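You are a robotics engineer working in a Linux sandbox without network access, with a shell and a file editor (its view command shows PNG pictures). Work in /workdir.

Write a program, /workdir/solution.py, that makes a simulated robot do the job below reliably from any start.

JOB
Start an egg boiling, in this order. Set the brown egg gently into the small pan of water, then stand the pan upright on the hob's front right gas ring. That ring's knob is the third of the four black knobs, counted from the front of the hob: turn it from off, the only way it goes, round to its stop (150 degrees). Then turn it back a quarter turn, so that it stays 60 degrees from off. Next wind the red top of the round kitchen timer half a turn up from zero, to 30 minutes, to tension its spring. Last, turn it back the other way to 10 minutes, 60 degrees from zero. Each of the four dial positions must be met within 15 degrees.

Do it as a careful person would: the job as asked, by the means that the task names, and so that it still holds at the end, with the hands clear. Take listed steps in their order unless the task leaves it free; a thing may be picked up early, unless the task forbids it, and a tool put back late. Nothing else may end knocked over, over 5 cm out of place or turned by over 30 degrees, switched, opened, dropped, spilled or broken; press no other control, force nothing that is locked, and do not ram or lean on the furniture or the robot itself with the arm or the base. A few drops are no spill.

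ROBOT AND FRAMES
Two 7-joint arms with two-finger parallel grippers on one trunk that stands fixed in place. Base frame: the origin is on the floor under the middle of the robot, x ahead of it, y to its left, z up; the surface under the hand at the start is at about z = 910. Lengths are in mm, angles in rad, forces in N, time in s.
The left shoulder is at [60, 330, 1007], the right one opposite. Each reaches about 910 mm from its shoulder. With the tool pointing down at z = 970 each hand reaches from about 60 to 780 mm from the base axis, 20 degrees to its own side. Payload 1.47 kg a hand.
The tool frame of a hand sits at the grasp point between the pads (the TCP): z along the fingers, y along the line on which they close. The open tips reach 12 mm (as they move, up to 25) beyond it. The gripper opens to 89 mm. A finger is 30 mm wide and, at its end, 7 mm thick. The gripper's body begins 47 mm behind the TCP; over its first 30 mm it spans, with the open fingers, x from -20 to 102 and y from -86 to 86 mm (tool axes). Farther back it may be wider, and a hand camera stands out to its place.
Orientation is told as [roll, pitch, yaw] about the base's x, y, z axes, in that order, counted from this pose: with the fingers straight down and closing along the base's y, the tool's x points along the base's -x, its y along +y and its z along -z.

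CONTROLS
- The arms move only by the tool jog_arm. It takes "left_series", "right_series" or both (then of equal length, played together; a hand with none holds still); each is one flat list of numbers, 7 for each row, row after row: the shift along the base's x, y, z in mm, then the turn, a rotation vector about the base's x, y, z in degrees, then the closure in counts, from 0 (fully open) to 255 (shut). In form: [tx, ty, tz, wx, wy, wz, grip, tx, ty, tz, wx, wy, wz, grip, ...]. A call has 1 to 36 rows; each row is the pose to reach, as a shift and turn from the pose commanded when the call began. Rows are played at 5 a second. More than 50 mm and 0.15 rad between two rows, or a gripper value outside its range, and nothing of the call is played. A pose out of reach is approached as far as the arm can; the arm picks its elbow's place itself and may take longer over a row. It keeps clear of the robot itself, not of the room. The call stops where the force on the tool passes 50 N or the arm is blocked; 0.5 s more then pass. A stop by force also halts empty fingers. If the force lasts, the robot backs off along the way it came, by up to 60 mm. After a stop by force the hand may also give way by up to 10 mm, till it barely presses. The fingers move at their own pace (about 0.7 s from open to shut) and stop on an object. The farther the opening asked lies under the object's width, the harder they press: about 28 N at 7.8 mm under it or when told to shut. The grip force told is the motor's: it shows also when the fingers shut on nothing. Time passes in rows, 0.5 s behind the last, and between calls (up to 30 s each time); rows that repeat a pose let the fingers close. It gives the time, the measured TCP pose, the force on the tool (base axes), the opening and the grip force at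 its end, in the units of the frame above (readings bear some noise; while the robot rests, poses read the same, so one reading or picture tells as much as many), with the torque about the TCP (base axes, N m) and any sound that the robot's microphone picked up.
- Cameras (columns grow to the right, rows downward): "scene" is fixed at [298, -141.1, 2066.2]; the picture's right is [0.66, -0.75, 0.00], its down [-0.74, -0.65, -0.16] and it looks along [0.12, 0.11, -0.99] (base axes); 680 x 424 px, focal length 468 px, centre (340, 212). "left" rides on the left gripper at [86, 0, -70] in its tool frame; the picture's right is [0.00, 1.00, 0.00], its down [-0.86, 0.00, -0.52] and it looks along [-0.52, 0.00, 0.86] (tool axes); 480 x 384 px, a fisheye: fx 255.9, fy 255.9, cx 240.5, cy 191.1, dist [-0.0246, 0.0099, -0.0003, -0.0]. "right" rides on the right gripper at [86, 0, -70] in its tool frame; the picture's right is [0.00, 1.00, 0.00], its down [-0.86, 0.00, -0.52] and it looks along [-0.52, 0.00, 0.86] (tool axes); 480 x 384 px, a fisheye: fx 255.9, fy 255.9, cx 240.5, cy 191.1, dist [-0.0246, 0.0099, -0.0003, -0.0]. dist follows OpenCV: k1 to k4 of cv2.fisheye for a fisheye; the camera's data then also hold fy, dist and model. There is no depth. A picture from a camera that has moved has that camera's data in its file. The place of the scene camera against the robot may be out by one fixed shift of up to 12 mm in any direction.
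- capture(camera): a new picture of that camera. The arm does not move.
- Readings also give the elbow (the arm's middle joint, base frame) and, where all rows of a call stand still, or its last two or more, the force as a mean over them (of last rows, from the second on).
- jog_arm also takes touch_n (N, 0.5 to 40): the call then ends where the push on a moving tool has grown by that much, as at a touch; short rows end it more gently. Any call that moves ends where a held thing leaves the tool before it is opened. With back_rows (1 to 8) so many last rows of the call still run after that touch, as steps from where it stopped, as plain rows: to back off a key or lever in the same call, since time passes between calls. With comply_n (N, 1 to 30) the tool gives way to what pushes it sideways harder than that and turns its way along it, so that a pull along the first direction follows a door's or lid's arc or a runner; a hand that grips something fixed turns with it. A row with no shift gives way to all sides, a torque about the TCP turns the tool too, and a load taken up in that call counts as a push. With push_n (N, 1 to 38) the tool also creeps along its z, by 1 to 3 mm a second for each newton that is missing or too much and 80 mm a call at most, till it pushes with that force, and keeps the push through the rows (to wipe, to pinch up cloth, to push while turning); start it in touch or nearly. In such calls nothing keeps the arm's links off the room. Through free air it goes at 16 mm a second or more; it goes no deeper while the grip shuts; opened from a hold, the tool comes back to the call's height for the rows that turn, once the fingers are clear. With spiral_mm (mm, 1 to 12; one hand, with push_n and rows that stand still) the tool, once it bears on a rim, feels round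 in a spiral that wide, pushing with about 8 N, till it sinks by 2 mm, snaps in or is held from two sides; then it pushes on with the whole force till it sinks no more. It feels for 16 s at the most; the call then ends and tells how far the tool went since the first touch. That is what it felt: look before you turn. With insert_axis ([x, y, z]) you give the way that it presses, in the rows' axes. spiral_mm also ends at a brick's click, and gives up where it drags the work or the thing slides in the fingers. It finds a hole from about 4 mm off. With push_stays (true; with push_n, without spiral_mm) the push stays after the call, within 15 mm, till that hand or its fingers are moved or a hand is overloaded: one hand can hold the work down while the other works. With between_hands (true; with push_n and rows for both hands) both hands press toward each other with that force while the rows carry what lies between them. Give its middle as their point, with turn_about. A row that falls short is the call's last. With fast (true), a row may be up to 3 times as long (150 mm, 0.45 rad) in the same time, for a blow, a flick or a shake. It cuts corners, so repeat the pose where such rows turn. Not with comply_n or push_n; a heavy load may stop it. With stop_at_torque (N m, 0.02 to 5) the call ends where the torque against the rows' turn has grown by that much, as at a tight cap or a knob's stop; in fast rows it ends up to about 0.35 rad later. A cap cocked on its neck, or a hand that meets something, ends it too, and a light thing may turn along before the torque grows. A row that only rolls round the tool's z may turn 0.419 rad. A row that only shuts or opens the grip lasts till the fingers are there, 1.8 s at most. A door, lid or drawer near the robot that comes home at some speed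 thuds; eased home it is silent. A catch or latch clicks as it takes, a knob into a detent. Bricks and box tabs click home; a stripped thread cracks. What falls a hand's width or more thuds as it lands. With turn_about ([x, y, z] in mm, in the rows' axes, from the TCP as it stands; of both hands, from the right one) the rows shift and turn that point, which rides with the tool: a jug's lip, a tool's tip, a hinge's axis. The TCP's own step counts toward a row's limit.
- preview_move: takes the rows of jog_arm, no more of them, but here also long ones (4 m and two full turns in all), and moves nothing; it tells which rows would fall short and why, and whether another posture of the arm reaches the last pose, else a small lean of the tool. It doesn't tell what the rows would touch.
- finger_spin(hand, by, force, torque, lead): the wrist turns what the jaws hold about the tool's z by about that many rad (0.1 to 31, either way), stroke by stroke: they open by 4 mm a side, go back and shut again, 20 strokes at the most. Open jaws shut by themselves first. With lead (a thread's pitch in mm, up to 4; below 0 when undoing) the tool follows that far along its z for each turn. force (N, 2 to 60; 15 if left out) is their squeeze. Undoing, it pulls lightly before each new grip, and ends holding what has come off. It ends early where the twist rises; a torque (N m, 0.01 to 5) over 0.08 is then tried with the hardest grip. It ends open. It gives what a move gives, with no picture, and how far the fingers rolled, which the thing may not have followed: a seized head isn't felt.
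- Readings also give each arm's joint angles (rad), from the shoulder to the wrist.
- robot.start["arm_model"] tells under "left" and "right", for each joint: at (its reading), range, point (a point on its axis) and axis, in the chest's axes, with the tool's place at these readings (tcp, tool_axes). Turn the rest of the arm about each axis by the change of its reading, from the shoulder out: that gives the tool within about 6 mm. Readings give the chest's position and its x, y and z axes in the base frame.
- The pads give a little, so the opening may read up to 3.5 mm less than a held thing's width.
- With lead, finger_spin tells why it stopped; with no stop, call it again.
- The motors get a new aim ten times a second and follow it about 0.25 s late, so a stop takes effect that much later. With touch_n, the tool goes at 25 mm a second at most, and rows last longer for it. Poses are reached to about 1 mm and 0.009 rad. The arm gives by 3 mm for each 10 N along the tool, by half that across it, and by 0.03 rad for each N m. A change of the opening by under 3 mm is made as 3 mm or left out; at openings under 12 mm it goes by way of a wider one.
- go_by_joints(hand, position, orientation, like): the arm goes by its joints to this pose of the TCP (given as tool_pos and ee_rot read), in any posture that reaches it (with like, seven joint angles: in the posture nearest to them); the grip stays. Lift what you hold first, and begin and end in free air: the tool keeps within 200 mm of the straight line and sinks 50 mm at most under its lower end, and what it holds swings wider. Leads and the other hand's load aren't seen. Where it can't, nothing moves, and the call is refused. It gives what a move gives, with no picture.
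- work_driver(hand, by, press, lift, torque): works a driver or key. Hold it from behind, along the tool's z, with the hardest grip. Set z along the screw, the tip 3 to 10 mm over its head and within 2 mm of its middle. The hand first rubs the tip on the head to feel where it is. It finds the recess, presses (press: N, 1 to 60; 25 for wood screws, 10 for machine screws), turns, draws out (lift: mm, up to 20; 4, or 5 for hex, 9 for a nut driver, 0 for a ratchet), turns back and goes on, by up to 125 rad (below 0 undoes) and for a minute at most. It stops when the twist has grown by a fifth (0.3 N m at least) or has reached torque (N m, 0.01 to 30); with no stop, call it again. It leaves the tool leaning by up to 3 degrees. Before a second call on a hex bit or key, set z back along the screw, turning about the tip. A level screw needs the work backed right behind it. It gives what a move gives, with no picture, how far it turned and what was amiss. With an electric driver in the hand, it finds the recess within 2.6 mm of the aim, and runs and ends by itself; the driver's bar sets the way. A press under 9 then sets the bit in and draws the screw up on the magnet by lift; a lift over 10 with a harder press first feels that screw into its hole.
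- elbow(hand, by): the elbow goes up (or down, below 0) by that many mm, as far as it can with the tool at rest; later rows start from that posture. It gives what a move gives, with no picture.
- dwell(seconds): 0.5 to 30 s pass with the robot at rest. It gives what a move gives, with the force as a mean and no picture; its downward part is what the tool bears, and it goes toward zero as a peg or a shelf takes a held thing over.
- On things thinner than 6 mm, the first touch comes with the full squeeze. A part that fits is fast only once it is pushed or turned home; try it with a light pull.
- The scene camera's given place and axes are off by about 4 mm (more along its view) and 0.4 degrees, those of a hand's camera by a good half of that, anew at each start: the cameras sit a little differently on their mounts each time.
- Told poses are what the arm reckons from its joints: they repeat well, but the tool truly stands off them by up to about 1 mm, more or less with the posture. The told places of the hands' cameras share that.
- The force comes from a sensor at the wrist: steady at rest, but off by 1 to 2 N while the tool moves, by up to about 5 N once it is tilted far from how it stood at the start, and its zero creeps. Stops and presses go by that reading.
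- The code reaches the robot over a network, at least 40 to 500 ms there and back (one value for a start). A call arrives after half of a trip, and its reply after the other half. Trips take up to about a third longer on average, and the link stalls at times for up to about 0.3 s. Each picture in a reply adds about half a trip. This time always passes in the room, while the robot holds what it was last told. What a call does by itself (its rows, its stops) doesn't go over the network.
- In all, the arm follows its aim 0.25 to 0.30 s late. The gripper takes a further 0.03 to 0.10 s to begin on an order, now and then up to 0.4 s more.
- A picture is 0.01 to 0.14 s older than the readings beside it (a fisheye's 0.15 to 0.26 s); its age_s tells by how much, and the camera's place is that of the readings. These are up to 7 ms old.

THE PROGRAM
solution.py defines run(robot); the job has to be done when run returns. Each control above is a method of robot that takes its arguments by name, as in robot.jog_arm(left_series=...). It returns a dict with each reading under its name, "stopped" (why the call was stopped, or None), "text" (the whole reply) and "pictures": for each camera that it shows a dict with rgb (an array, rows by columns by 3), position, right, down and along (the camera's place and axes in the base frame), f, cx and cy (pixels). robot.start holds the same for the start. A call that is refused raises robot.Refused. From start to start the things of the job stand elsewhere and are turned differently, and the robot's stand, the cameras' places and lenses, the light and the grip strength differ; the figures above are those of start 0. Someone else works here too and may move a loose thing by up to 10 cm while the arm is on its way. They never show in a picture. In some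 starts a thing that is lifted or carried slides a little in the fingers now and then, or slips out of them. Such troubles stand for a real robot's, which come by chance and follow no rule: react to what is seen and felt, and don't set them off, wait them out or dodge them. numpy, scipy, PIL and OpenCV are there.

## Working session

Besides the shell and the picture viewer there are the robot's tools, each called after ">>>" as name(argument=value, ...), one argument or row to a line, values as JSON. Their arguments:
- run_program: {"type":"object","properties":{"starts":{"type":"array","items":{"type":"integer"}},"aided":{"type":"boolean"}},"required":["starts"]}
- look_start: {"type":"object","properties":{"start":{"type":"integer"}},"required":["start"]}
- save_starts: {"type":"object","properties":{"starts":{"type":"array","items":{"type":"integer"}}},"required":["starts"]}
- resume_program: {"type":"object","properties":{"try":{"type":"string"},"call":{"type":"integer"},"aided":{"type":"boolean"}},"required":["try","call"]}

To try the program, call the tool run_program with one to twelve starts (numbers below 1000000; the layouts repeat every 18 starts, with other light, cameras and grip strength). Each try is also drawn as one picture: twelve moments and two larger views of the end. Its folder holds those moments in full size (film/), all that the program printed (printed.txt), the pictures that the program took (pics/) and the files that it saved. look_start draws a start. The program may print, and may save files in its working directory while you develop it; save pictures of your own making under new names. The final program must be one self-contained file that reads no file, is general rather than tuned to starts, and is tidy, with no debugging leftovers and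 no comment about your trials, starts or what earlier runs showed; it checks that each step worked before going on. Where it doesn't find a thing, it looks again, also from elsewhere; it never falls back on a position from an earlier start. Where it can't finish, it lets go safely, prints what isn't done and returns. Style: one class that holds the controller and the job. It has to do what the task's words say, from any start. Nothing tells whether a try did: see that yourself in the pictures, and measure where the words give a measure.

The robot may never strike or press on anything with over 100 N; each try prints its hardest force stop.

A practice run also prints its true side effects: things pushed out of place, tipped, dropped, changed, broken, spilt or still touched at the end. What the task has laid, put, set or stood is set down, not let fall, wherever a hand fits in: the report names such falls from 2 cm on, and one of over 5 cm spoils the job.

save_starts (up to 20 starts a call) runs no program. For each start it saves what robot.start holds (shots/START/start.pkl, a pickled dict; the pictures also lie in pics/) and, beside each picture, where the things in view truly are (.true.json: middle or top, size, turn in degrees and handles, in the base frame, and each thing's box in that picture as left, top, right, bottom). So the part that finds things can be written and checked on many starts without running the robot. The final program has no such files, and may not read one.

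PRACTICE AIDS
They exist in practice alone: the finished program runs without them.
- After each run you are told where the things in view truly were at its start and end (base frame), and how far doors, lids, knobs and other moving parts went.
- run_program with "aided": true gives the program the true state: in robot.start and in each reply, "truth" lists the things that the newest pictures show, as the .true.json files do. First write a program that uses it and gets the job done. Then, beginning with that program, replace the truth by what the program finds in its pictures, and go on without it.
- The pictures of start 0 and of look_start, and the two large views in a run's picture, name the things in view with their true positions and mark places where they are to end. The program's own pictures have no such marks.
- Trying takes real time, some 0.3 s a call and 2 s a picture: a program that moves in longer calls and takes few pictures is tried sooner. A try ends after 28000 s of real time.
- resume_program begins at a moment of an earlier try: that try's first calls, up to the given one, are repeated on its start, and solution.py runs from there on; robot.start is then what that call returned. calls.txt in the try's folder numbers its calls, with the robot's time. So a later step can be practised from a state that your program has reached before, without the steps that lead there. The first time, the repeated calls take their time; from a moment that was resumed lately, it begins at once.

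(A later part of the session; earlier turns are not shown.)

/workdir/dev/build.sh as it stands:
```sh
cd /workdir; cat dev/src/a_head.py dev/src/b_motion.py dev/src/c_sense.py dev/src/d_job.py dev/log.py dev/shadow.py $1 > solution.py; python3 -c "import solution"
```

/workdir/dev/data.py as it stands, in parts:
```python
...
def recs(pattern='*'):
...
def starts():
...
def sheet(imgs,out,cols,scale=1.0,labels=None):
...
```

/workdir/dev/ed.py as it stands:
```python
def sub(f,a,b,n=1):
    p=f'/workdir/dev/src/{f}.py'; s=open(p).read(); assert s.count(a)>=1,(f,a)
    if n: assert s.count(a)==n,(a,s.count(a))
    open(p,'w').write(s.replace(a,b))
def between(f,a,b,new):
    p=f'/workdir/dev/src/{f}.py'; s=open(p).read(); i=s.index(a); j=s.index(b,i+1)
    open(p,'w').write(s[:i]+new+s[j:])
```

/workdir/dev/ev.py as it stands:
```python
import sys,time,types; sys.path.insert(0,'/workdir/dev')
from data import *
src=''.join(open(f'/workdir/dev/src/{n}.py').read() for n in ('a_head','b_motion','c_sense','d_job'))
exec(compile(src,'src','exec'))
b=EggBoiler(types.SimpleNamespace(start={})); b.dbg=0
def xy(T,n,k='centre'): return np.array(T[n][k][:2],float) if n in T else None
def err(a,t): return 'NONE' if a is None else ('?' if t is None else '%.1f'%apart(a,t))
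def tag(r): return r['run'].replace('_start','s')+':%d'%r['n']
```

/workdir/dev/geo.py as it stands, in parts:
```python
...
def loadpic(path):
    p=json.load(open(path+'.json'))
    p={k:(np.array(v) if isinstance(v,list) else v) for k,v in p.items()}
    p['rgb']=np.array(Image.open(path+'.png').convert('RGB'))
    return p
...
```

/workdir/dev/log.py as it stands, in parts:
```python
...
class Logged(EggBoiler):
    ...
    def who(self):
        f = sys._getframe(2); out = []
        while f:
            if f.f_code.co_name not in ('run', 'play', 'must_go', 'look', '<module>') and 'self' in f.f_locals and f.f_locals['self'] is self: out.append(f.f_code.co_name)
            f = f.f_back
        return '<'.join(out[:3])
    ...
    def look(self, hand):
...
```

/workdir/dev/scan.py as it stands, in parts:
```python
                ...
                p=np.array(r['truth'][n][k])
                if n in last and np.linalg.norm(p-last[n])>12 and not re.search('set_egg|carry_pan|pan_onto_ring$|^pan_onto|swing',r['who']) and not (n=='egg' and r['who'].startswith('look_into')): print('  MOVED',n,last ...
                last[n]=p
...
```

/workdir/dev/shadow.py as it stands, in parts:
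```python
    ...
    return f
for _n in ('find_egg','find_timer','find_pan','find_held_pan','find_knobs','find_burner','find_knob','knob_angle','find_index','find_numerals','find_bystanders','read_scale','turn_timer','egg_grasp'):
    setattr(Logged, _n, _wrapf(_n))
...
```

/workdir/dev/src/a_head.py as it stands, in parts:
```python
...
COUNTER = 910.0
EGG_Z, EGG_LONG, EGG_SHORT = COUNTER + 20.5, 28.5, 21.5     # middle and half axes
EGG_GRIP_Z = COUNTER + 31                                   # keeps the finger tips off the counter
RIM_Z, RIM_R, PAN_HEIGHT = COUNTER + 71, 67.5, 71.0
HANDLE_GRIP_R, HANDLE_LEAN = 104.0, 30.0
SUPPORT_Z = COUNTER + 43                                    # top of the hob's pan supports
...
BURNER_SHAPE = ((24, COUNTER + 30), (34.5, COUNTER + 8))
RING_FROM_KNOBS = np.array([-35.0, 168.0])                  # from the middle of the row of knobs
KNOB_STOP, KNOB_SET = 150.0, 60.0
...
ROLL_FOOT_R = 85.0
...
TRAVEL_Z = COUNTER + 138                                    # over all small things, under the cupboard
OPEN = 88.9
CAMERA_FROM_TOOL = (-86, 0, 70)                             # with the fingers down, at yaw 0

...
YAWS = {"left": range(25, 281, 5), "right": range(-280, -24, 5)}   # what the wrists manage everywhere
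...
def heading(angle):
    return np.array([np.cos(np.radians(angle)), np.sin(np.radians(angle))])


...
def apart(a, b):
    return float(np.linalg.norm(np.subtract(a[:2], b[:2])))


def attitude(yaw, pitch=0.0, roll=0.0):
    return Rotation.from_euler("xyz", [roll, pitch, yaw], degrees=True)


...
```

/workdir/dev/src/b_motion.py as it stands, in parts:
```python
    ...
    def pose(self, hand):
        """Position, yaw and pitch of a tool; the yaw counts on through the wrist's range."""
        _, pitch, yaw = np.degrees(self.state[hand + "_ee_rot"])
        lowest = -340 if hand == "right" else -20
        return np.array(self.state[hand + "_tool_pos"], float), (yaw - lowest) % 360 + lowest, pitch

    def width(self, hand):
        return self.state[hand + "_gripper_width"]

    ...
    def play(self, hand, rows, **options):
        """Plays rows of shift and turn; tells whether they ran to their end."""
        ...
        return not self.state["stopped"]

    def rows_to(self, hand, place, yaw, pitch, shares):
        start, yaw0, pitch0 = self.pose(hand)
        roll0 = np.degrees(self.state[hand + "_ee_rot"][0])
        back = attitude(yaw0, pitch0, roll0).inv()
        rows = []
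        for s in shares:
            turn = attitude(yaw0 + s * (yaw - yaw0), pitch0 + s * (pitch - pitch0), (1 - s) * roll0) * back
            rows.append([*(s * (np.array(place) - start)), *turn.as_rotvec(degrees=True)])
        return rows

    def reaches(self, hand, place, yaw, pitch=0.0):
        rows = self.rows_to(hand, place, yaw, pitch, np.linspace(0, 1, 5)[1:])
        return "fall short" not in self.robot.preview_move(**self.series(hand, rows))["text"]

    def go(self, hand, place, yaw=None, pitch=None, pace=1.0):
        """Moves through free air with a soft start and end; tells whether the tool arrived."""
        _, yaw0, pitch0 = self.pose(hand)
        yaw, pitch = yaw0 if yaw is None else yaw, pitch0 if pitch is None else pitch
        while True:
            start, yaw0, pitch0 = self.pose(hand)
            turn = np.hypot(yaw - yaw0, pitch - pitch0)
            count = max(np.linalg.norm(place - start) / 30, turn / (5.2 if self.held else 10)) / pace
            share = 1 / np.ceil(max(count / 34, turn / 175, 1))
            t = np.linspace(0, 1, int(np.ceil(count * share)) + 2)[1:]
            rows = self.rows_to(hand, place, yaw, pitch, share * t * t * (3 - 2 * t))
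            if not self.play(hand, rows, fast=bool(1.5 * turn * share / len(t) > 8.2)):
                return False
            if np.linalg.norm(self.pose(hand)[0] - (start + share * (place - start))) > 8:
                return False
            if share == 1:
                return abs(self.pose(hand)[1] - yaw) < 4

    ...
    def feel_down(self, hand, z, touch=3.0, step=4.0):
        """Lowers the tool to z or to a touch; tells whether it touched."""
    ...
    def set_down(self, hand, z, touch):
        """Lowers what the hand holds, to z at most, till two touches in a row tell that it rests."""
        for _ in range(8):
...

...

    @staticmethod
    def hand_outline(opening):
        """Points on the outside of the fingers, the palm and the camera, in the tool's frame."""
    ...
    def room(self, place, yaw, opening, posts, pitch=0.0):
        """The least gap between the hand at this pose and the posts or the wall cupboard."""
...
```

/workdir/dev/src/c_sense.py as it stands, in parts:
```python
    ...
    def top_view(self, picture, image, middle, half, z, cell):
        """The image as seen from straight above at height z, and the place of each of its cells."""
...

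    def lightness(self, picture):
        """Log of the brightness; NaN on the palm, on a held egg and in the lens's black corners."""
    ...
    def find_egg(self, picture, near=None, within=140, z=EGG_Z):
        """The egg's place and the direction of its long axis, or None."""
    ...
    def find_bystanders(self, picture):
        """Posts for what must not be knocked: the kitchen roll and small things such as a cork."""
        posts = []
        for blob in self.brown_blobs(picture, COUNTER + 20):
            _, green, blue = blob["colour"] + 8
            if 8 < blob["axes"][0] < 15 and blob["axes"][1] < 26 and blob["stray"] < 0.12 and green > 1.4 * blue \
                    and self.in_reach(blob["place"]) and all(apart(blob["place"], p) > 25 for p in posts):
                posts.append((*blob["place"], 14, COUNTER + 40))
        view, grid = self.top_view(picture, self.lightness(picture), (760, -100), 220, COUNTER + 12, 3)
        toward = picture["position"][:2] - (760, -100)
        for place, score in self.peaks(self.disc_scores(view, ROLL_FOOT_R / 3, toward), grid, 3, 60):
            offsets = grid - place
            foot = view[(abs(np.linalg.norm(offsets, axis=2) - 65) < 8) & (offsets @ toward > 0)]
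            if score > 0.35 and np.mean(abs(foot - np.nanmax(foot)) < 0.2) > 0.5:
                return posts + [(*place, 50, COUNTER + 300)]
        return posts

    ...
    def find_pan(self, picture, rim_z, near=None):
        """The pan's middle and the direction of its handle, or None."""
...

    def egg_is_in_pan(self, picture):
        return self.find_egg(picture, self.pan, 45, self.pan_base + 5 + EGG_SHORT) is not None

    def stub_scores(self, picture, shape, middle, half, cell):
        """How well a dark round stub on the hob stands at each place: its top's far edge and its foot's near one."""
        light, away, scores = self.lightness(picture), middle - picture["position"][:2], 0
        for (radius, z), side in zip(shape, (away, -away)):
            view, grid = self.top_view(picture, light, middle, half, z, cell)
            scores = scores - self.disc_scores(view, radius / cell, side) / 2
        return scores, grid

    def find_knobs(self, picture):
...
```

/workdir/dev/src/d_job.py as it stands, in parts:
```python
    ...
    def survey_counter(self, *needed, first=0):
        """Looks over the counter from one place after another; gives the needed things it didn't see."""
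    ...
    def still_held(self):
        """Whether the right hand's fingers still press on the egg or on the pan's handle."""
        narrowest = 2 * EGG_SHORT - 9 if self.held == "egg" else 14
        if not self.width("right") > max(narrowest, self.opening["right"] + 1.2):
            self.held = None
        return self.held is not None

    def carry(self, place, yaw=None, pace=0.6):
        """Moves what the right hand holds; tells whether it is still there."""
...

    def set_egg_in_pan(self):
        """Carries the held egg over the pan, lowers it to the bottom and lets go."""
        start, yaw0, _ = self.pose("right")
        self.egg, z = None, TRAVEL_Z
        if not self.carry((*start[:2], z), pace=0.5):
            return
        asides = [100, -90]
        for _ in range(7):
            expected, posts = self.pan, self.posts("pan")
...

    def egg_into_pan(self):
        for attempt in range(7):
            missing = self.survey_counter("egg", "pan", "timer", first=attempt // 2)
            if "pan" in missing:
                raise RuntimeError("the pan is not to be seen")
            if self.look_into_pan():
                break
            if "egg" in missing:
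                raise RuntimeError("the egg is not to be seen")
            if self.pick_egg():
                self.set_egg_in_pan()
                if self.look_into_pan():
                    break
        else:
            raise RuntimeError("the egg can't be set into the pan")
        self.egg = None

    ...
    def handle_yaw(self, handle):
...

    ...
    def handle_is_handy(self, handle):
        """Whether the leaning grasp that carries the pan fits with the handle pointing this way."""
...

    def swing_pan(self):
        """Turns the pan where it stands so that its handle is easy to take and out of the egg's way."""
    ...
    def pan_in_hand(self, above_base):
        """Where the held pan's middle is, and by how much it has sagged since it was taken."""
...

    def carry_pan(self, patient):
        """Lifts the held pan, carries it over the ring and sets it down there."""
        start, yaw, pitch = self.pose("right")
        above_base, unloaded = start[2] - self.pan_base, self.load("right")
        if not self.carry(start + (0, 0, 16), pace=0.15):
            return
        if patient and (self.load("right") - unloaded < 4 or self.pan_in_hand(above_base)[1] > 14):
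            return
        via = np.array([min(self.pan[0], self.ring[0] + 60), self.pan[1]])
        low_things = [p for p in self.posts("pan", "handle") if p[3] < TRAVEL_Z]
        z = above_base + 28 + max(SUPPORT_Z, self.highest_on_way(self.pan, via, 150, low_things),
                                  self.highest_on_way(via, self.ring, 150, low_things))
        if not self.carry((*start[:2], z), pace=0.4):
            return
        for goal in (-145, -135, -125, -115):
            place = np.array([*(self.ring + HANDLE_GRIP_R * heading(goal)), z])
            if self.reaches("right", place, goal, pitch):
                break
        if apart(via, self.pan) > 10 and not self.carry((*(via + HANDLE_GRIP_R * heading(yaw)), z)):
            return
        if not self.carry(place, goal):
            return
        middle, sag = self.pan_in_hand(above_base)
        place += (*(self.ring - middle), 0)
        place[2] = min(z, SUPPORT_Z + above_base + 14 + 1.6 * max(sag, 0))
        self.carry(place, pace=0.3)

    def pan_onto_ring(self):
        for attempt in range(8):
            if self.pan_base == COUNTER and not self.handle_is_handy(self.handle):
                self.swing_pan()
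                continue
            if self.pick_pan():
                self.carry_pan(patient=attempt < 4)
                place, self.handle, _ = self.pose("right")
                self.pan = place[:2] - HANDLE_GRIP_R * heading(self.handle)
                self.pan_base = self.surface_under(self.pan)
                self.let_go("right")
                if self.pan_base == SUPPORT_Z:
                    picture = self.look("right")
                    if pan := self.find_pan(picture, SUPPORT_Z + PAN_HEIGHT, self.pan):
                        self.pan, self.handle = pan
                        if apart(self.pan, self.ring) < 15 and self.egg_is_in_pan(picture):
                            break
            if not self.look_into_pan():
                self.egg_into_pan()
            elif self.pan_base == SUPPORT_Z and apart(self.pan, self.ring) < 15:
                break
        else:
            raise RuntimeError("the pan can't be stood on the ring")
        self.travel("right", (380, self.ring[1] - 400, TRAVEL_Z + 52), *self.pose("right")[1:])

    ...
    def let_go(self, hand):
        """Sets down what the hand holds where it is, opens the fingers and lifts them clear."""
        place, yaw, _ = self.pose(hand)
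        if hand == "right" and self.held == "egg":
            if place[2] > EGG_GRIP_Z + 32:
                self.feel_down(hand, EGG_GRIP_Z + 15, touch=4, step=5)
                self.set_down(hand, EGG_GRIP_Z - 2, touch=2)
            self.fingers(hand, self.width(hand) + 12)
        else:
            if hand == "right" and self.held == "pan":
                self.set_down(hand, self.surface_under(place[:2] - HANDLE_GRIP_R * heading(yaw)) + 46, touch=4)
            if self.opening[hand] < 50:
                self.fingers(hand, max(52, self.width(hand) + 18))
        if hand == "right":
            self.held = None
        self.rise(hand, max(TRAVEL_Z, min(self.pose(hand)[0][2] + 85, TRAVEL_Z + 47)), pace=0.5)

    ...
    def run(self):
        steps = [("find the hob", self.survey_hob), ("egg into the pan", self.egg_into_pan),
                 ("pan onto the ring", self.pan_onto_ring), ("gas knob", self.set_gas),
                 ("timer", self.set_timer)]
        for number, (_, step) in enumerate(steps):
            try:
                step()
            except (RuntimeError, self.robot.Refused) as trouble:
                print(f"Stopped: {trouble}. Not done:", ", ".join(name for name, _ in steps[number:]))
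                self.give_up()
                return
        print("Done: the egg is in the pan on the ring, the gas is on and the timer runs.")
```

View /workdir/dev/m.png

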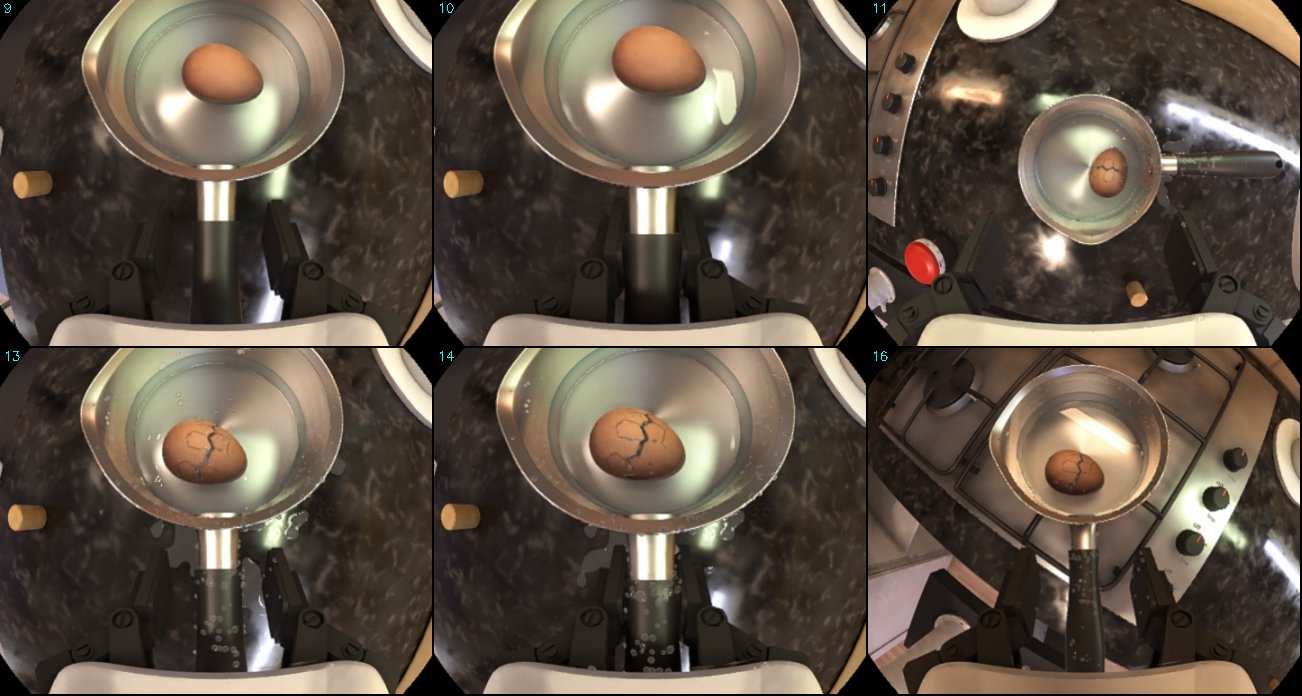

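```bash
cd /workdir; cp -r dev/src dev/src_v1; python3 - <<'E'
import sys; sys.path.insert(0,'/workdir/dev')
from ed import *
sub('a_head','OPEN = 88.9\n','CARRY_GAP, CARRY_BERTH = 14.0, 18.0                         # under and beside what is carried\nOPEN = 88.9\n')
sub('a_head','''RING_FROM_KNOBS =''','''HOB_EDGE, COUNTER_EDGE = 190.0, 200.0                       # from the ring: to its right, to its front
RING_FROM_KNOBS =''')
sub('a_head','        self.held = None\n','        self.held = None\n        self.egg_cracked = False\n')
between('b_motion','    def rows_to','    def reaches','''    def rows_through(self, hand, poses):
        """The rows that lead through these poses of x, y, z, yaw and pitch."""
        start, yaw, pitch = self.pose(hand)
        back = attitude(yaw, pitch, np.degrees(self.state[hand + "_ee_rot"][0])).inv()
        return [[*(pose[:3] - start), *(attitude(*pose[3:]) * back).as_rotvec(degrees=True)] for pose in poses]

    def rows_to(self, hand, place, yaw, pitch, shares):
        start = np.hstack(self.pose(hand))
        return self.rows_through(hand, start + np.outer(shares, (*place, yaw, pitch) - start))

''')
sub('b_motion','''            t = np.linspace(0, 1, int(np.ceil(count * share)) + 2)[1:]
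            rows = self.rows_to(hand, place, yaw, pitch, share * t * t * (3 - 2 * t))
            if not self.play(hand, rows, fast=bool(1.5 * turn * share / len(t) > 8.2)):''','''            rows = self.rows_to(hand, place, yaw, pitch, share * eased(count * share))
            if not self.play(hand, rows, fast=bool(1.5 * turn * share / len(rows) > 8.2)):''')
sub('a_head','def attitude(','''def eased(count):
    """Shares of a way, in a row more than count, that start and end softly."""
    t = np.linspace(0, 1, min(int(np.ceil(count)), 35) + 2)[1:]
    return t * t * (3 - 2 * t)


def attitude(''')
p='/workdir/dev/src/b_motion.py'; s=open(p).read(); i=s.index('    @staticmethod\n    def highest_on_way')
open(p,'w').write(s[:i]+'''    def low_way(self, start, end, load):
        """Poses on a straight way of x, y and yaw, each as low as the right hand and its load can go.

        The load is a disc: its distance ahead of the tool, its radius and its depth under the tool.
        """
        ahead, radius, depth = load
        pitch, way = self.pose("right")[2], np.linspace(start, end, 41)
        hob = (self.ring[0], self.ring[1] - HOB_EDGE + 1e4, 1e4, SUPPORT_Z + 3)
        posts = np.array([hob, *self.posts(*(("pan", "handle") if self.held == "pan" else ("egg",)))])
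        hand = attitude(0, pitch).apply(self.hand_outline(self.width("right")) * [-1, 1, -1])
        discs = np.vstack([np.column_stack([hand, np.zeros(len(hand))]), (-ahead, 0, -depth, radius)])
        spots = (way[:, :2] @ (1, 1j))[:, None] + np.outer(np.exp(1j * np.radians(way[:, 2])), discs[:, :2] @ (1, 1j))
        over = abs(spots[..., None] - posts[:, :2] @ (1, 1j)) < discs[:, 3:] + posts[:, 2] + CARRY_BERTH
        needed = np.where(over, posts[:, 3] - discs[:, 2:3], COUNTER + depth).max(axis=(1, 2)) + CARRY_GAP
        along = np.linspace(0, apart(start, end) + abs(end[2] - start[2]), len(way))
        z = (needed - 0.8 * abs(along[:, None] - along)).max(axis=1)
        return np.column_stack([way[:, :2], z, way[:, 2], np.full(len(way), pitch)])

''')

sub('c_sense','''    def egg_is_in_pan(self, picture):
        return self.find_egg(picture, self.pan, 45, self.pan_base + 5 + EGG_SHORT) is not None
''','''    def egg_is_in_pan(self, picture):
        """Whether the egg lies in the pan; notes also whether dark cracks run over its shell."""
        z = self.pan_base + 5 + EGG_SHORT
        if not (egg := self.find_egg(picture, self.pan, 45, z)):
            return False
        shell = np.nan_to_num(self.top_view(picture, self.lightness(picture), egg[0], 12, z, 0.5)[0])
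        cracks = np.percentile(ndimage.grey_closing(shell, 11) - shell, 97)
        self.dbg = cracks
        self.egg_cracked = cracks > 0.15
        return True
''')

between('d_job','    def set_egg_in_pan','    def egg_into_pan','''    def carry_low(self, spot, yaw, load):
        """Carries a load close over the counter, where a slip does least harm; tells whether it is still there."""
        start, yaw0, _ = self.pose("right")
        way = self.low_way((*start[:2], yaw0), (*spot, yaw), load)
        if abs(way[0, 2] - start[2]) > 5 and not self.carry(way[0, :3], pace=0.4):
            return False
        length = np.linalg.norm(np.diff(way[:, :3], axis=0), axis=1).sum()
        shares = eased(max(length / 18, abs(yaw - yaw0) / 3.2, np.ptp(way[:, 2]) / 14))
        poses = np.column_stack([np.interp(shares, np.linspace(0, 1, len(way)), column) for column in way.T])
        arrived = self.play("right", self.rows_through("right", poses)) and apart(self.pose("right")[0], spot) < 8
        if arrived or not self.still_held():
            return self.still_held()
        return self.carry((*self.pose("right")[0][:2], TRAVEL_Z), pace=0.4) and self.carry((*spot, TRAVEL_Z), yaw)

    def find_pan_past_egg(self):
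        """Looks for the pan under the held egg, and failing that from before and behind; gives its place."""
        place, yaw, _ = self.pose("right")
        for aside in (0, 100, -90):
            if aside and not self.carry((*(place[:2] + aside * heading(yaw)), TRAVEL_Z)):
                break
            if pan := self.find_pan(self.look("right"), RIM_Z, self.pan):
                return pan[0]
        return None

    def carry_egg(self):
        """Takes the held egg over the rim and down into the pan; failing that, back to where it lay."""
        start, yaw0, _ = self.pose("right")
        load = (0, EGG_LONG, start[2] - COUNTER + 4)
        self.egg = None
        if not self.carry(start + (0, 0, CARRY_GAP + 4), pace=0.25):
            return
        for _ in range(6):
            posts, now = self.posts("pan"), self.pose("right")[1]
            yaw = max((y for y in YAWS["right"] if abs(y - now) < 110),
                      key=lambda y: min(self.room((*self.pan, EGG_GRIP_Z), y, 55, posts), 20) - abs(y - now) / 25)
            if not self.carry_low(self.pan, yaw, load) or (seen := self.find_pan_past_egg()) is None:
                break
            self.pan, place = seen, self.pose("right")[0]
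            if apart(seen, place) > 12:
                continue
            if apart(seen, place) > 4 and not self.carry((*seen, place[2])):
                return
            self.feel_down("right", EGG_GRIP_Z + 24, touch=4, step=5)
            if not self.still_held() or self.pose("right")[0][2] < EGG_GRIP_Z + 32 or not self.carry(place):
                return
        if self.held:
            self.carry_low(start[:2], np.clip(yaw0, yaw - 110, yaw + 110), load)

''')
sub('d_job','''                self.set_egg_in_pan()
''','''                self.carry_egg()
                self.let_go("right")
''')
sub('d_job','''            if place[2] > EGG_GRIP_Z + 32:
                self.feel_down(hand, EGG_GRIP_Z + 15, touch=4, step=5)
                self.set_down(hand, EGG_GRIP_Z - 2, touch=2)
''','''            self.set_down(hand, EGG_GRIP_Z - 2, touch=2)
''')
between('d_job','    def carry_pan','    def pan_onto_ring','''    def pan_route(self, load):
        """The stops (x, y, yaw) of the tool on the way to the ring: round what stands about, if it can."""
        def stop(middle, angle):
            return np.array([*(middle + HANDLE_GRIP_R * heading(angle)), angle])

        def cost(via):
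            legs = [(start, via), (via, goal)]
            return abs(via[2] - goal[2]) / 10 + sum(
                (apart(a, b) + abs(a[2] - b[2])) * (self.low_way(a, b, load)[:, 2].mean() - place[2] + 5) / 20
                for a, b in legs)

        place, yaw, pitch = self.pose("right")
        start = np.array([*place[:2], yaw])
        for angle in (-145, -135, -125, -115):
            goal = stop(self.ring, angle)
            if self.reaches("right", (*goal[:2], SUPPORT_Z + load[2] + CARRY_GAP), angle, pitch):
                break
        last_y = self.ring[1] - HOB_EDGE - 140
        if self.pan[1] > last_y - 20:
            return [goal]
        vias = [stop(np.array(middle), angle) for angle in (yaw, (yaw + goal[2]) / 2, goal[2])
                for middle in product(self.ring[0] + np.arange(75 - COUNTER_EDGE, 180, 20),
                                      np.linspace(self.pan[1], last_y, 5)[1:])]
        return [min(vias, key=cost), goal]

    def carry_pan(self, patient):
        """Lifts the held pan and takes it over the ring; if patient, only while it sits well in the hand."""
        start = self.pose("right")[0]
        above_base, unloaded = start[2] - self.pan_base, self.load("right")
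        route = self.pan_route((HANDLE_GRIP_R, RIM_R + 6, above_base))
        if not self.carry(start + (0, 0, CARRY_GAP), pace=0.15):
            return
        for stop in route:
            sag = self.pan_in_hand(above_base)[1]
            if patient and (self.load("right") - unloaded < 4 or sag > 12):
                return
            if not self.carry_low(stop[:2], stop[2], (HANDLE_GRIP_R, RIM_R + 6, above_base + 1.6 * np.clip(sag, 0, 15))):
                return
        middle = self.pan_in_hand(above_base)[0]
        self.carry(self.pose("right")[0] + (*(self.ring - middle), 0), pace=0.3)

''')
sub('d_job','''        for attempt in range(8):
            if self.pan_base == COUNTER and not self.handle_is_handy(self.handle):
                self.swing_pan()
                continue
''','''        for attempt in range(8):
            if self.pan_base == COUNTER and not self.handle_is_handy(self.handle):
                self.swing_pan()
                continue
            self.survey_counter("timer")
''')
sub('d_job','''        print("Done: the egg is in the pan on the ring, the gas is on and the timer runs.")''','''        if self.egg_cracked:
            print("Not done as asked: the pan is on the ring and both dials are set, but the egg is cracked.")
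        else:
            print("Done: the egg is in the pan on the ring, the gas is on and the timer runs.")''')
E
sed -i "s/'turn_timer','egg_grasp')/'turn_timer','egg_grasp','egg_is_in_pan','pan_route')/; s/'<module>')/'<module>', '<genexpr>')/" dev/log.py
sed -i "s/set_egg|/set_egg|egg<|carry_egg|/" dev/scan.py
cat > dev/e17.py <<'E'
import sys; sys.path.insert(0,'/workdir/dev')
from ev import *
o=[]
for r in recs('01[689]*'):
    w=r['who'].split('<')[0]
    if w not in('look_into_pan','pan_onto_ring'): continue
    p=loadpic(r['file']); b.pan_base=SUPPORT_Z if w=='pan_onto_ring' else COUNTER
    b.pan=np.array(r['pose'][:2])-(104 if w=='pan_onto_ring' else 40)*heading(r['pose'][3])
    if b.egg_is_in_pan(p): o.append('%s %.2f'%(tag(r)[4:],b.dbg))
print(' | '.join(o))
E
python3 dev/e17.py
cat > dev/e18.py <<'E'
import sys; sys.path.insert(0,'/workdir/dev')
from ev import *
import cv2
ims=[];labs=[]
b.reaches=lambda *a:True
for r in starts()[::2]:
    T=r['truth']; b.ring=xy(T,'front right gas ring_top','top'); b.pan=xy(T,'milk pan_top','top'); h=T['milk pan']['yaw']; b.handle=h if -215<b.handle_yaw(h)<-55 else -90
    b.timer=xy(T,'dial'); b.egg=None; b.held='pan'; b.bystanders=[(*(b.ring+(-110,-600)),14,950),(*(b.ring+(262,-315)),50,1210)]
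    b.state={'right_tool_pos':[*(b.pan+104*heading(b.handle)),962],'right_ee_rot':[0,np.radians(30),np.radians(b.handle)],'right_gripper_width':24.4}
    t0=time.time(); load=(104,73.5,52); route=b.pan_route(load); dt=time.time()-t0
    im=np.full((300,200,3),255,np.uint8); P=lambda p:(int((p[0]-250)/3),int((450-p[1])/3))
    for q in b.posts('pan','handle'): cv2.circle(im,P(q),int(q[2]/3),(255,0,0),-1)
    cv2.line(im,P((b.ring[0]-200,450)),P((b.ring[0]-200,-450)),(0,0,0)); cv2.line(im,P((250,b.ring[1]-190)),P((850,b.ring[1]-190)),(0,0,0))
    a=np.array([*b.pose('right')[0][:2],b.pose('right')[1]]); zs=[]
    for s in route:
        w=b.low_way(a,s,load); a=s; zs.append(w[:,2].max()-962)
        for q in w[::4]:
            c=q[:2]-104*heading(q[3]); k=int(np.clip((q[2]-976)*4,0,255)); cv2.circle(im,P(c),22,(k,160-k//2,255-k)); cv2.line(im,P(c),P(c+200*heading(q[3])),(150,150,150))
    im[:16]=0; ims.append(im); labs.append('%s %s %.1fs'%(r['run'][4:],np.round(zs).astype(int),dt))
sheet(ims,'dev/m.png',6,1.0,labs)
E
python3 dev/e18.py
```

```text
18:7 0.05 | 18:12 0.06 | 19:7 0.07 | 19:9 0.07 | 19:14 0.07 | 21:7 0.05 | 21:12 0.08 | 22:7 0.07 | 22:9 0.06 | 22:14 0.07 | 23:7 0.07 | 23:12 0.05 | 25:7 0.05 | 25:12 0.09 | 27:9 0.06 | 27:14 0.10 | 28:7 0.07 | 28:9 0.06 | 28:14 0.07 | 42:7 0.06 | 42:12 0.10 | 29:7 0.06 | 29:12 0.07 | 30:7 0.07 | 30:11 0.32 | 30:16 0.29 | 33:7 0.06 | 33:12 0.09 | 34:7 0.07 | 34:12 0.06 | 35:7 0.07 | 35:12 0.10
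```

View /workdir/dev/m.png

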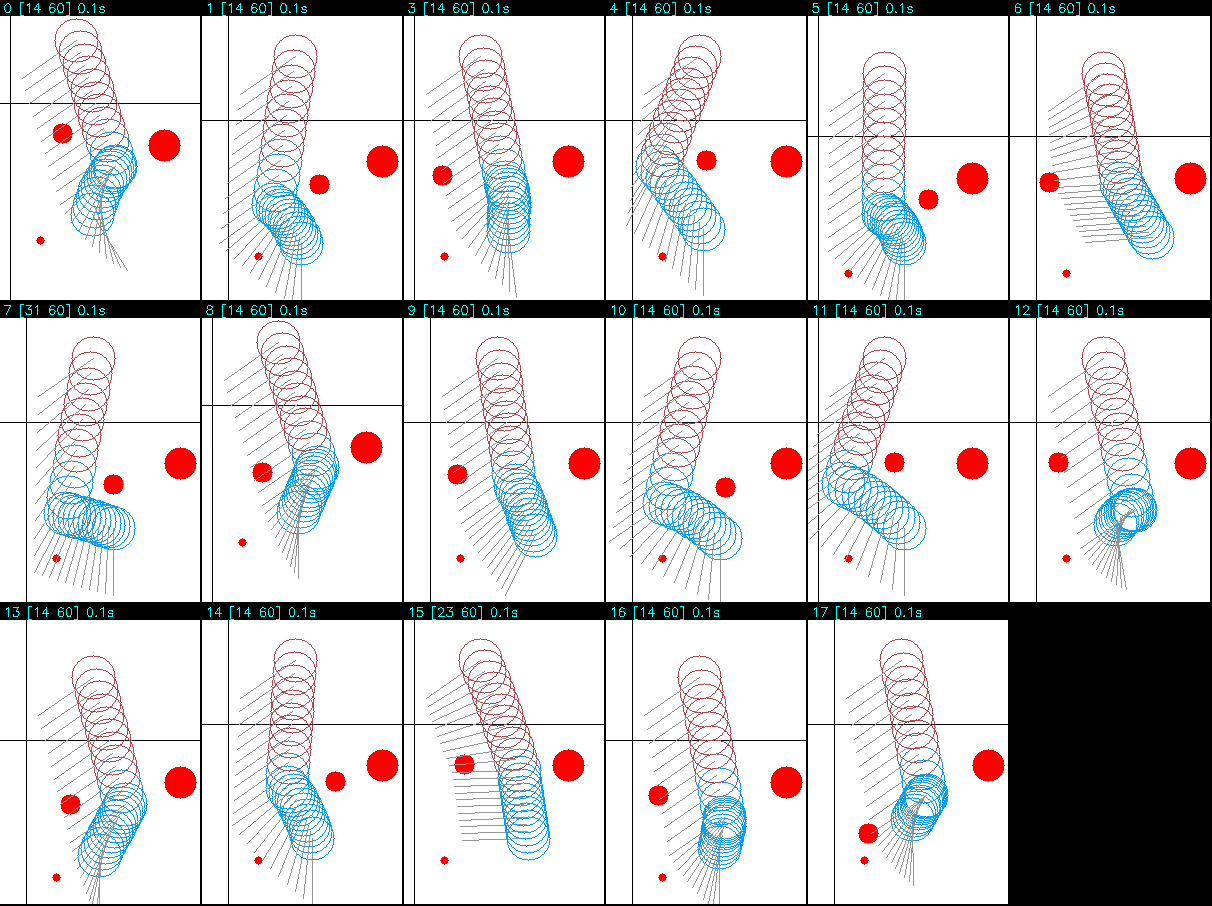

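```bash
cd /workdir; python3 - <<'E'
import sys; sys.path.insert(0,'/workdir/dev')
from ed import *
sub('c_sense','cracks > 0.15','cracks > 0.18')
sub('c_sense','return posts + [(*place, 50, COUNTER + 300)]','return posts + [(*place, 50, COUNTER + 300), (*place, ROLL_FOOT_R, COUNTER + 14)]')
sub('d_job','''            if self.pan_base == COUNTER and not self.handle_is_handy(self.handle):
                self.swing_pan()
                continue
            self.survey_counter("timer")
''','''            if self.pan_base == COUNTER:
                if not self.handle_is_handy(self.handle):
                    self.swing_pan()
                    continue
                self.survey_counter("timer")
''')
E
sh dev/build.sh
```

```text
(no output)
```

>>> run_program(
  starts=[30,49,43,40],
)

```text
start 30: the program ran to its end; ended at 221 s after 114 calls; force stops 0; side effects: none; picture: runs/020_start30/film.png
truly, at the start (base frame, mm): egg middle [406.0, -225.0, 929.0], turned 90.0 degrees; milk pan top [566.0, -216.0, 915.0], turned -80.0 degrees; milk pan middle [575.0, -290.0, 959.0], turned -80.0 degrees; front right gas ring top [530.0, 280.0, 953.0], turned -90.0 degrees; front right hob knob middle [600.0, 112.0, 929.0], turned to 0.0 degrees (shut 0.0, open 150.0); dial middle [394.0, -31.0, 958.0], turned to 0.0 degrees (shut 0.0, open 355.0); kitchen timer middle [394.0, -31.0, 927.0], turned 78.0 degrees; cork middle [420.0, -320.0, 928.0], turned -90.0 degrees; front left hob knob middle [460.0, 112.0, 929.0], turned to 0.0 degrees (shut 0.0, open 150.0); back left hob knob middle [530.0, 112.0, 929.0], turned to 0.0 degrees (shut 0.0, open 150.0); oven temperature dial middle [340.0, 265.0, 819.0], turned to 0.0 degrees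 (shut 0.0, open 250.0); right pan support middle [650.0, 280.0, 935.0], turned -90.0 degrees; back right hob knob middle [670.0, 112.0, 929.0], turned to 0.0 degrees (shut 0.0, open 150.0)
truly, at the end (base frame, mm): egg middle [534.0, 275.0, 977.0], turned 20.0 degrees; milk pan top [532.0, 279.0, 958.0], turned -144.0 degrees; milk pan middle [469.0, 239.0, 1002.0], turned -144.0 degrees; front right gas ring top [530.0, 280.0, 953.0], turned -90.0 degrees; front right hob knob middle [600.0, 112.0, 929.0], turned to 60.2 degrees (shut 0.0, open 150.0); dial middle [392.0, -31.0, 958.0], turned to 60.0 degrees (shut 0.0, open 355.0); cork middle [420.0, -320.0, 928.0], turned -90.0 degrees; kitchen timer middle [392.0, -31.0, 927.0], turned 78.0 degrees; left pan support middle [650.0, 525.0, 935.0], turned -90.0 degrees; air fryer timer dial middle [528.0, 885.0, 1140.0], turned to 0.0 degrees (shut 0.0, open 270.0)
truly, parts that move: front right hob knob turns from 0 (shut) to 150 (open) degrees: 0 at the start, 0 to 149.4 on the way, 60.2 at the end; dial turns from 0 (shut) to 355 (open) degrees: 0 at the start, 0 to 180 on the way, 60 at the end; front left hob knob turns from 0 (shut) to 150 (open) degrees: 0 at the start, 0 to 0 on the way, 0 at the end; back left hob knob turns from 0 (shut) to 150 (open) degrees: 0 at the start, 0 to 0 on the way, 0 at the end; oven temperature dial turns from 0 (shut) to 250 (open) degrees: 0 at the start, 0 to 0 on the way, 0 at the end; back right hob knob turns from 0 (shut) to 150 (open) degrees: 0 at the start, 0 to 0 on the way, 0 at the end; oven function dial turns from 0 (shut) to 160 (open) degrees: 45 at the start, 45 to 45 on the way, 45 at the end; dishwasher door turns from 0 (shut) to 88 (open) degrees: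 -0 at the start, -0 to -0 on the way, -0 at the end
Done: the egg is in the pan on the ring, the gas is on and the timer runs.

start 49: the simulator could not run this start; take another

start 43: the program ran to its end; ended at 275 s after 135 calls; force stops 0; side effects: none; picture: runs/020_start43/film.png
truly, at the start (base frame, mm): egg middle [477.0, -138.0, 930.0], turned 158.0 degrees; milk pan top [590.0, -230.0, 915.0], turned -90.0 degrees; milk pan middle [587.0, -305.0, 959.0], turned -90.0 degrees; front right gas ring top [530.0, 280.0, 953.0], turned -90.0 degrees; front right hob knob middle [600.0, 112.0, 929.0], turned to 0.0 degrees (shut 0.0, open 150.0); dial middle [590.0, -98.0, 958.0], turned to 0.0 degrees (shut 0.0, open 355.0); cork middle [420.0, -320.0, 928.0], turned -90.0 degrees; front left hob knob middle [460.0, 112.0, 929.0], turned to 0.0 degrees (shut 0.0, open 150.0); kitchen timer middle [590.0, -98.0, 927.0], turned -23.0 degrees; back left hob knob middle [530.0, 112.0, 929.0], turned to 0.0 degrees (shut 0.0, open 150.0)
truly, at the end (base frame, mm): egg middle [536.0, 295.0, 977.0], turned 144.0 degrees; milk pan top [537.0, 280.0, 958.0], turned -146.0 degrees; milk pan middle [474.0, 240.0, 1002.0], turned -146.0 degrees; front right gas ring top [530.0, 280.0, 953.0], turned -90.0 degrees; front right hob knob middle [600.0, 112.0, 929.0], turned to 59.9 degrees (shut 0.0, open 150.0); dial middle [585.0, -99.0, 958.0], turned to 62.0 degrees (shut 0.0, open 355.0); cork middle [420.0, -320.0, 928.0], turned -90.0 degrees; left pan support middle [650.0, 525.0, 935.0], turned -90.0 degrees; air fryer timer dial middle [528.0, 885.0, 1140.0], turned to 0.0 degrees (shut 0.0, open 270.0); oven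 temperature dial middle [340.0, 265.0, 819.0], turned to 0.0 degrees (shut 0.0, open 250.0); kitchen timer middle [585.0, -99.0, 927.0], turned -23.0 degrees
truly, parts that move: front right hob knob turns from 0 (shut) to 150 (open) degrees: 0 at the start, 0 to 148.7 on the way, 59.9 at the end; dial turns from 0 (shut) to 355 (open) degrees: 0 at the start, 0 to 177.1 on the way, 62 at the end; front left hob knob turns from 0 (shut) to 150 (open) degrees: 0 at the start, 0 to 0 on the way, 0 at the end; back left hob knob turns from 0 (shut) to 150 (open) degrees: 0 at the start, 0 to 0 on the way, 0 at the end; oven temperature dial turns from 0 (shut) to 250 (open) degrees: 0 at the start, 0 to 0 on the way, 0 at the end; back right hob knob turns from 0 (shut) to 150 (open) degrees: 0 at the start, 0 to 0 on the way, 0 at the end; oven function dial turns from 0 (shut) to 160 (open) degrees: 45 at the start, 45 to 45 on the way, 45 at the end; air fryer timer dial turns from 0 (shut) to 270 (open) degrees: 0 at the start, 0 to 0 on the way, 0 at the end
Done: the egg is in the pan on the ring, the gas is on and the timer runs.

start 40: the program ran to its end; ended at 239 s after 121 calls; force stops 0; side effects: none; picture: runs/020_start40/film.png
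truly, at the start (base frame, mm): egg middle [408.0, -216.0, 929.0], turned 47.0 degrees; milk pan top [543.0, -237.0, 915.0], turned -7.0 degrees; milk pan middle [617.0, -250.0, 959.0], turned -7.0 degrees; front right gas ring top [530.0, 280.0, 953.0], turned -90.0 degrees; front right hob knob middle [600.0, 112.0, 929.0], turned to 0.0 degrees (shut 0.0, open 150.0); dial middle [550.0, -30.0, 958.0], turned to 0.0 degrees (shut 0.0, open 355.0); front left hob knob middle [460.0, 112.0, 929.0], turned to 0.0 degrees (shut 0.0, open 150.0); back left hob knob middle [530.0, 112.0, 929.0], turned to 0.0 degrees (shut 0.0, open 150.0); cork middle [420.0, -320.0, 928.0], turned -90.0 degrees; kitchen timer middle [550.0, -30.0, 927.0], turned 125.0 degrees; back right hob knob middle [670.0, 112.0, 929.0], turned to 0.0 degrees (shut 0.0, open 150.0); right pan support middle [650.0, 280.0, 935.0], turned -90.0 degrees; oven temperature dial middle [340.0, 265.0, 819.0], turned to 0.0 degrees (shut 0.0, open 250.0)
truly, at the end (base frame, mm): egg middle [529.0, 289.0, 977.0], turned -94.0 degrees; milk pan top [529.0, 279.0, 958.0], turned -145.0 degrees; milk pan middle [466.0, 239.0, 1002.0], turned -145.0 degrees; front right gas ring top [530.0, 280.0, 953.0], turned -90.0 degrees; front right hob knob middle [600.0, 112.0, 929.0], turned to 59.7 degrees (shut 0.0, open 150.0); dial middle [547.0, -30.0, 958.0], turned to 58.6 degrees (shut 0.0, open 355.0); cork middle [420.0, -320.0, 928.0], turned -90.0 degrees; left pan support middle [650.0, 525.0, 935.0], turned -90.0 degrees; air fryer timer dial middle [528.0, 885.0, 1140.0], turned to 0.0 degrees (shut 0.0, open 270.0)
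truly, parts that move: front right hob knob turns from 0 (shut) to 150 (open) degrees: 0 at the start, 0 to 148.8 on the way, 59.7 at the end; dial turns from 0 (shut) to 355 (open) degrees: 0 at the start, 0 to 178.8 on the way, 58.6 at the end; front left hob knob turns from 0 (shut) to 150 (open) degrees: 0 at the start, 0 to 0 on the way, 0 at the end; back left hob knob turns from 0 (shut) to 150 (open) degrees: 0 at the start, 0 to 0 on the way, 0 at the end; back right hob knob turns from 0 (shut) to 150 (open) degrees: 0 at the start, 0 to 0 on the way, 0 at the end; oven temperature dial turns from 0 (shut) to 250 (open) degrees: 0 at the start, 0 to 0 on the way, 0 at the end; oven function dial turns from 0 (shut) to 160 (open) degrees: 45 at the start, 45 to 45 on the way, 45 at the end; dishwasher door turns from 0 (shut) to 88 (open) degrees: -0 at the start, -0 to -0 on the way, -0 at the end
Done: the egg is in the pan on the ring, the gas is on and the timer runs.
```

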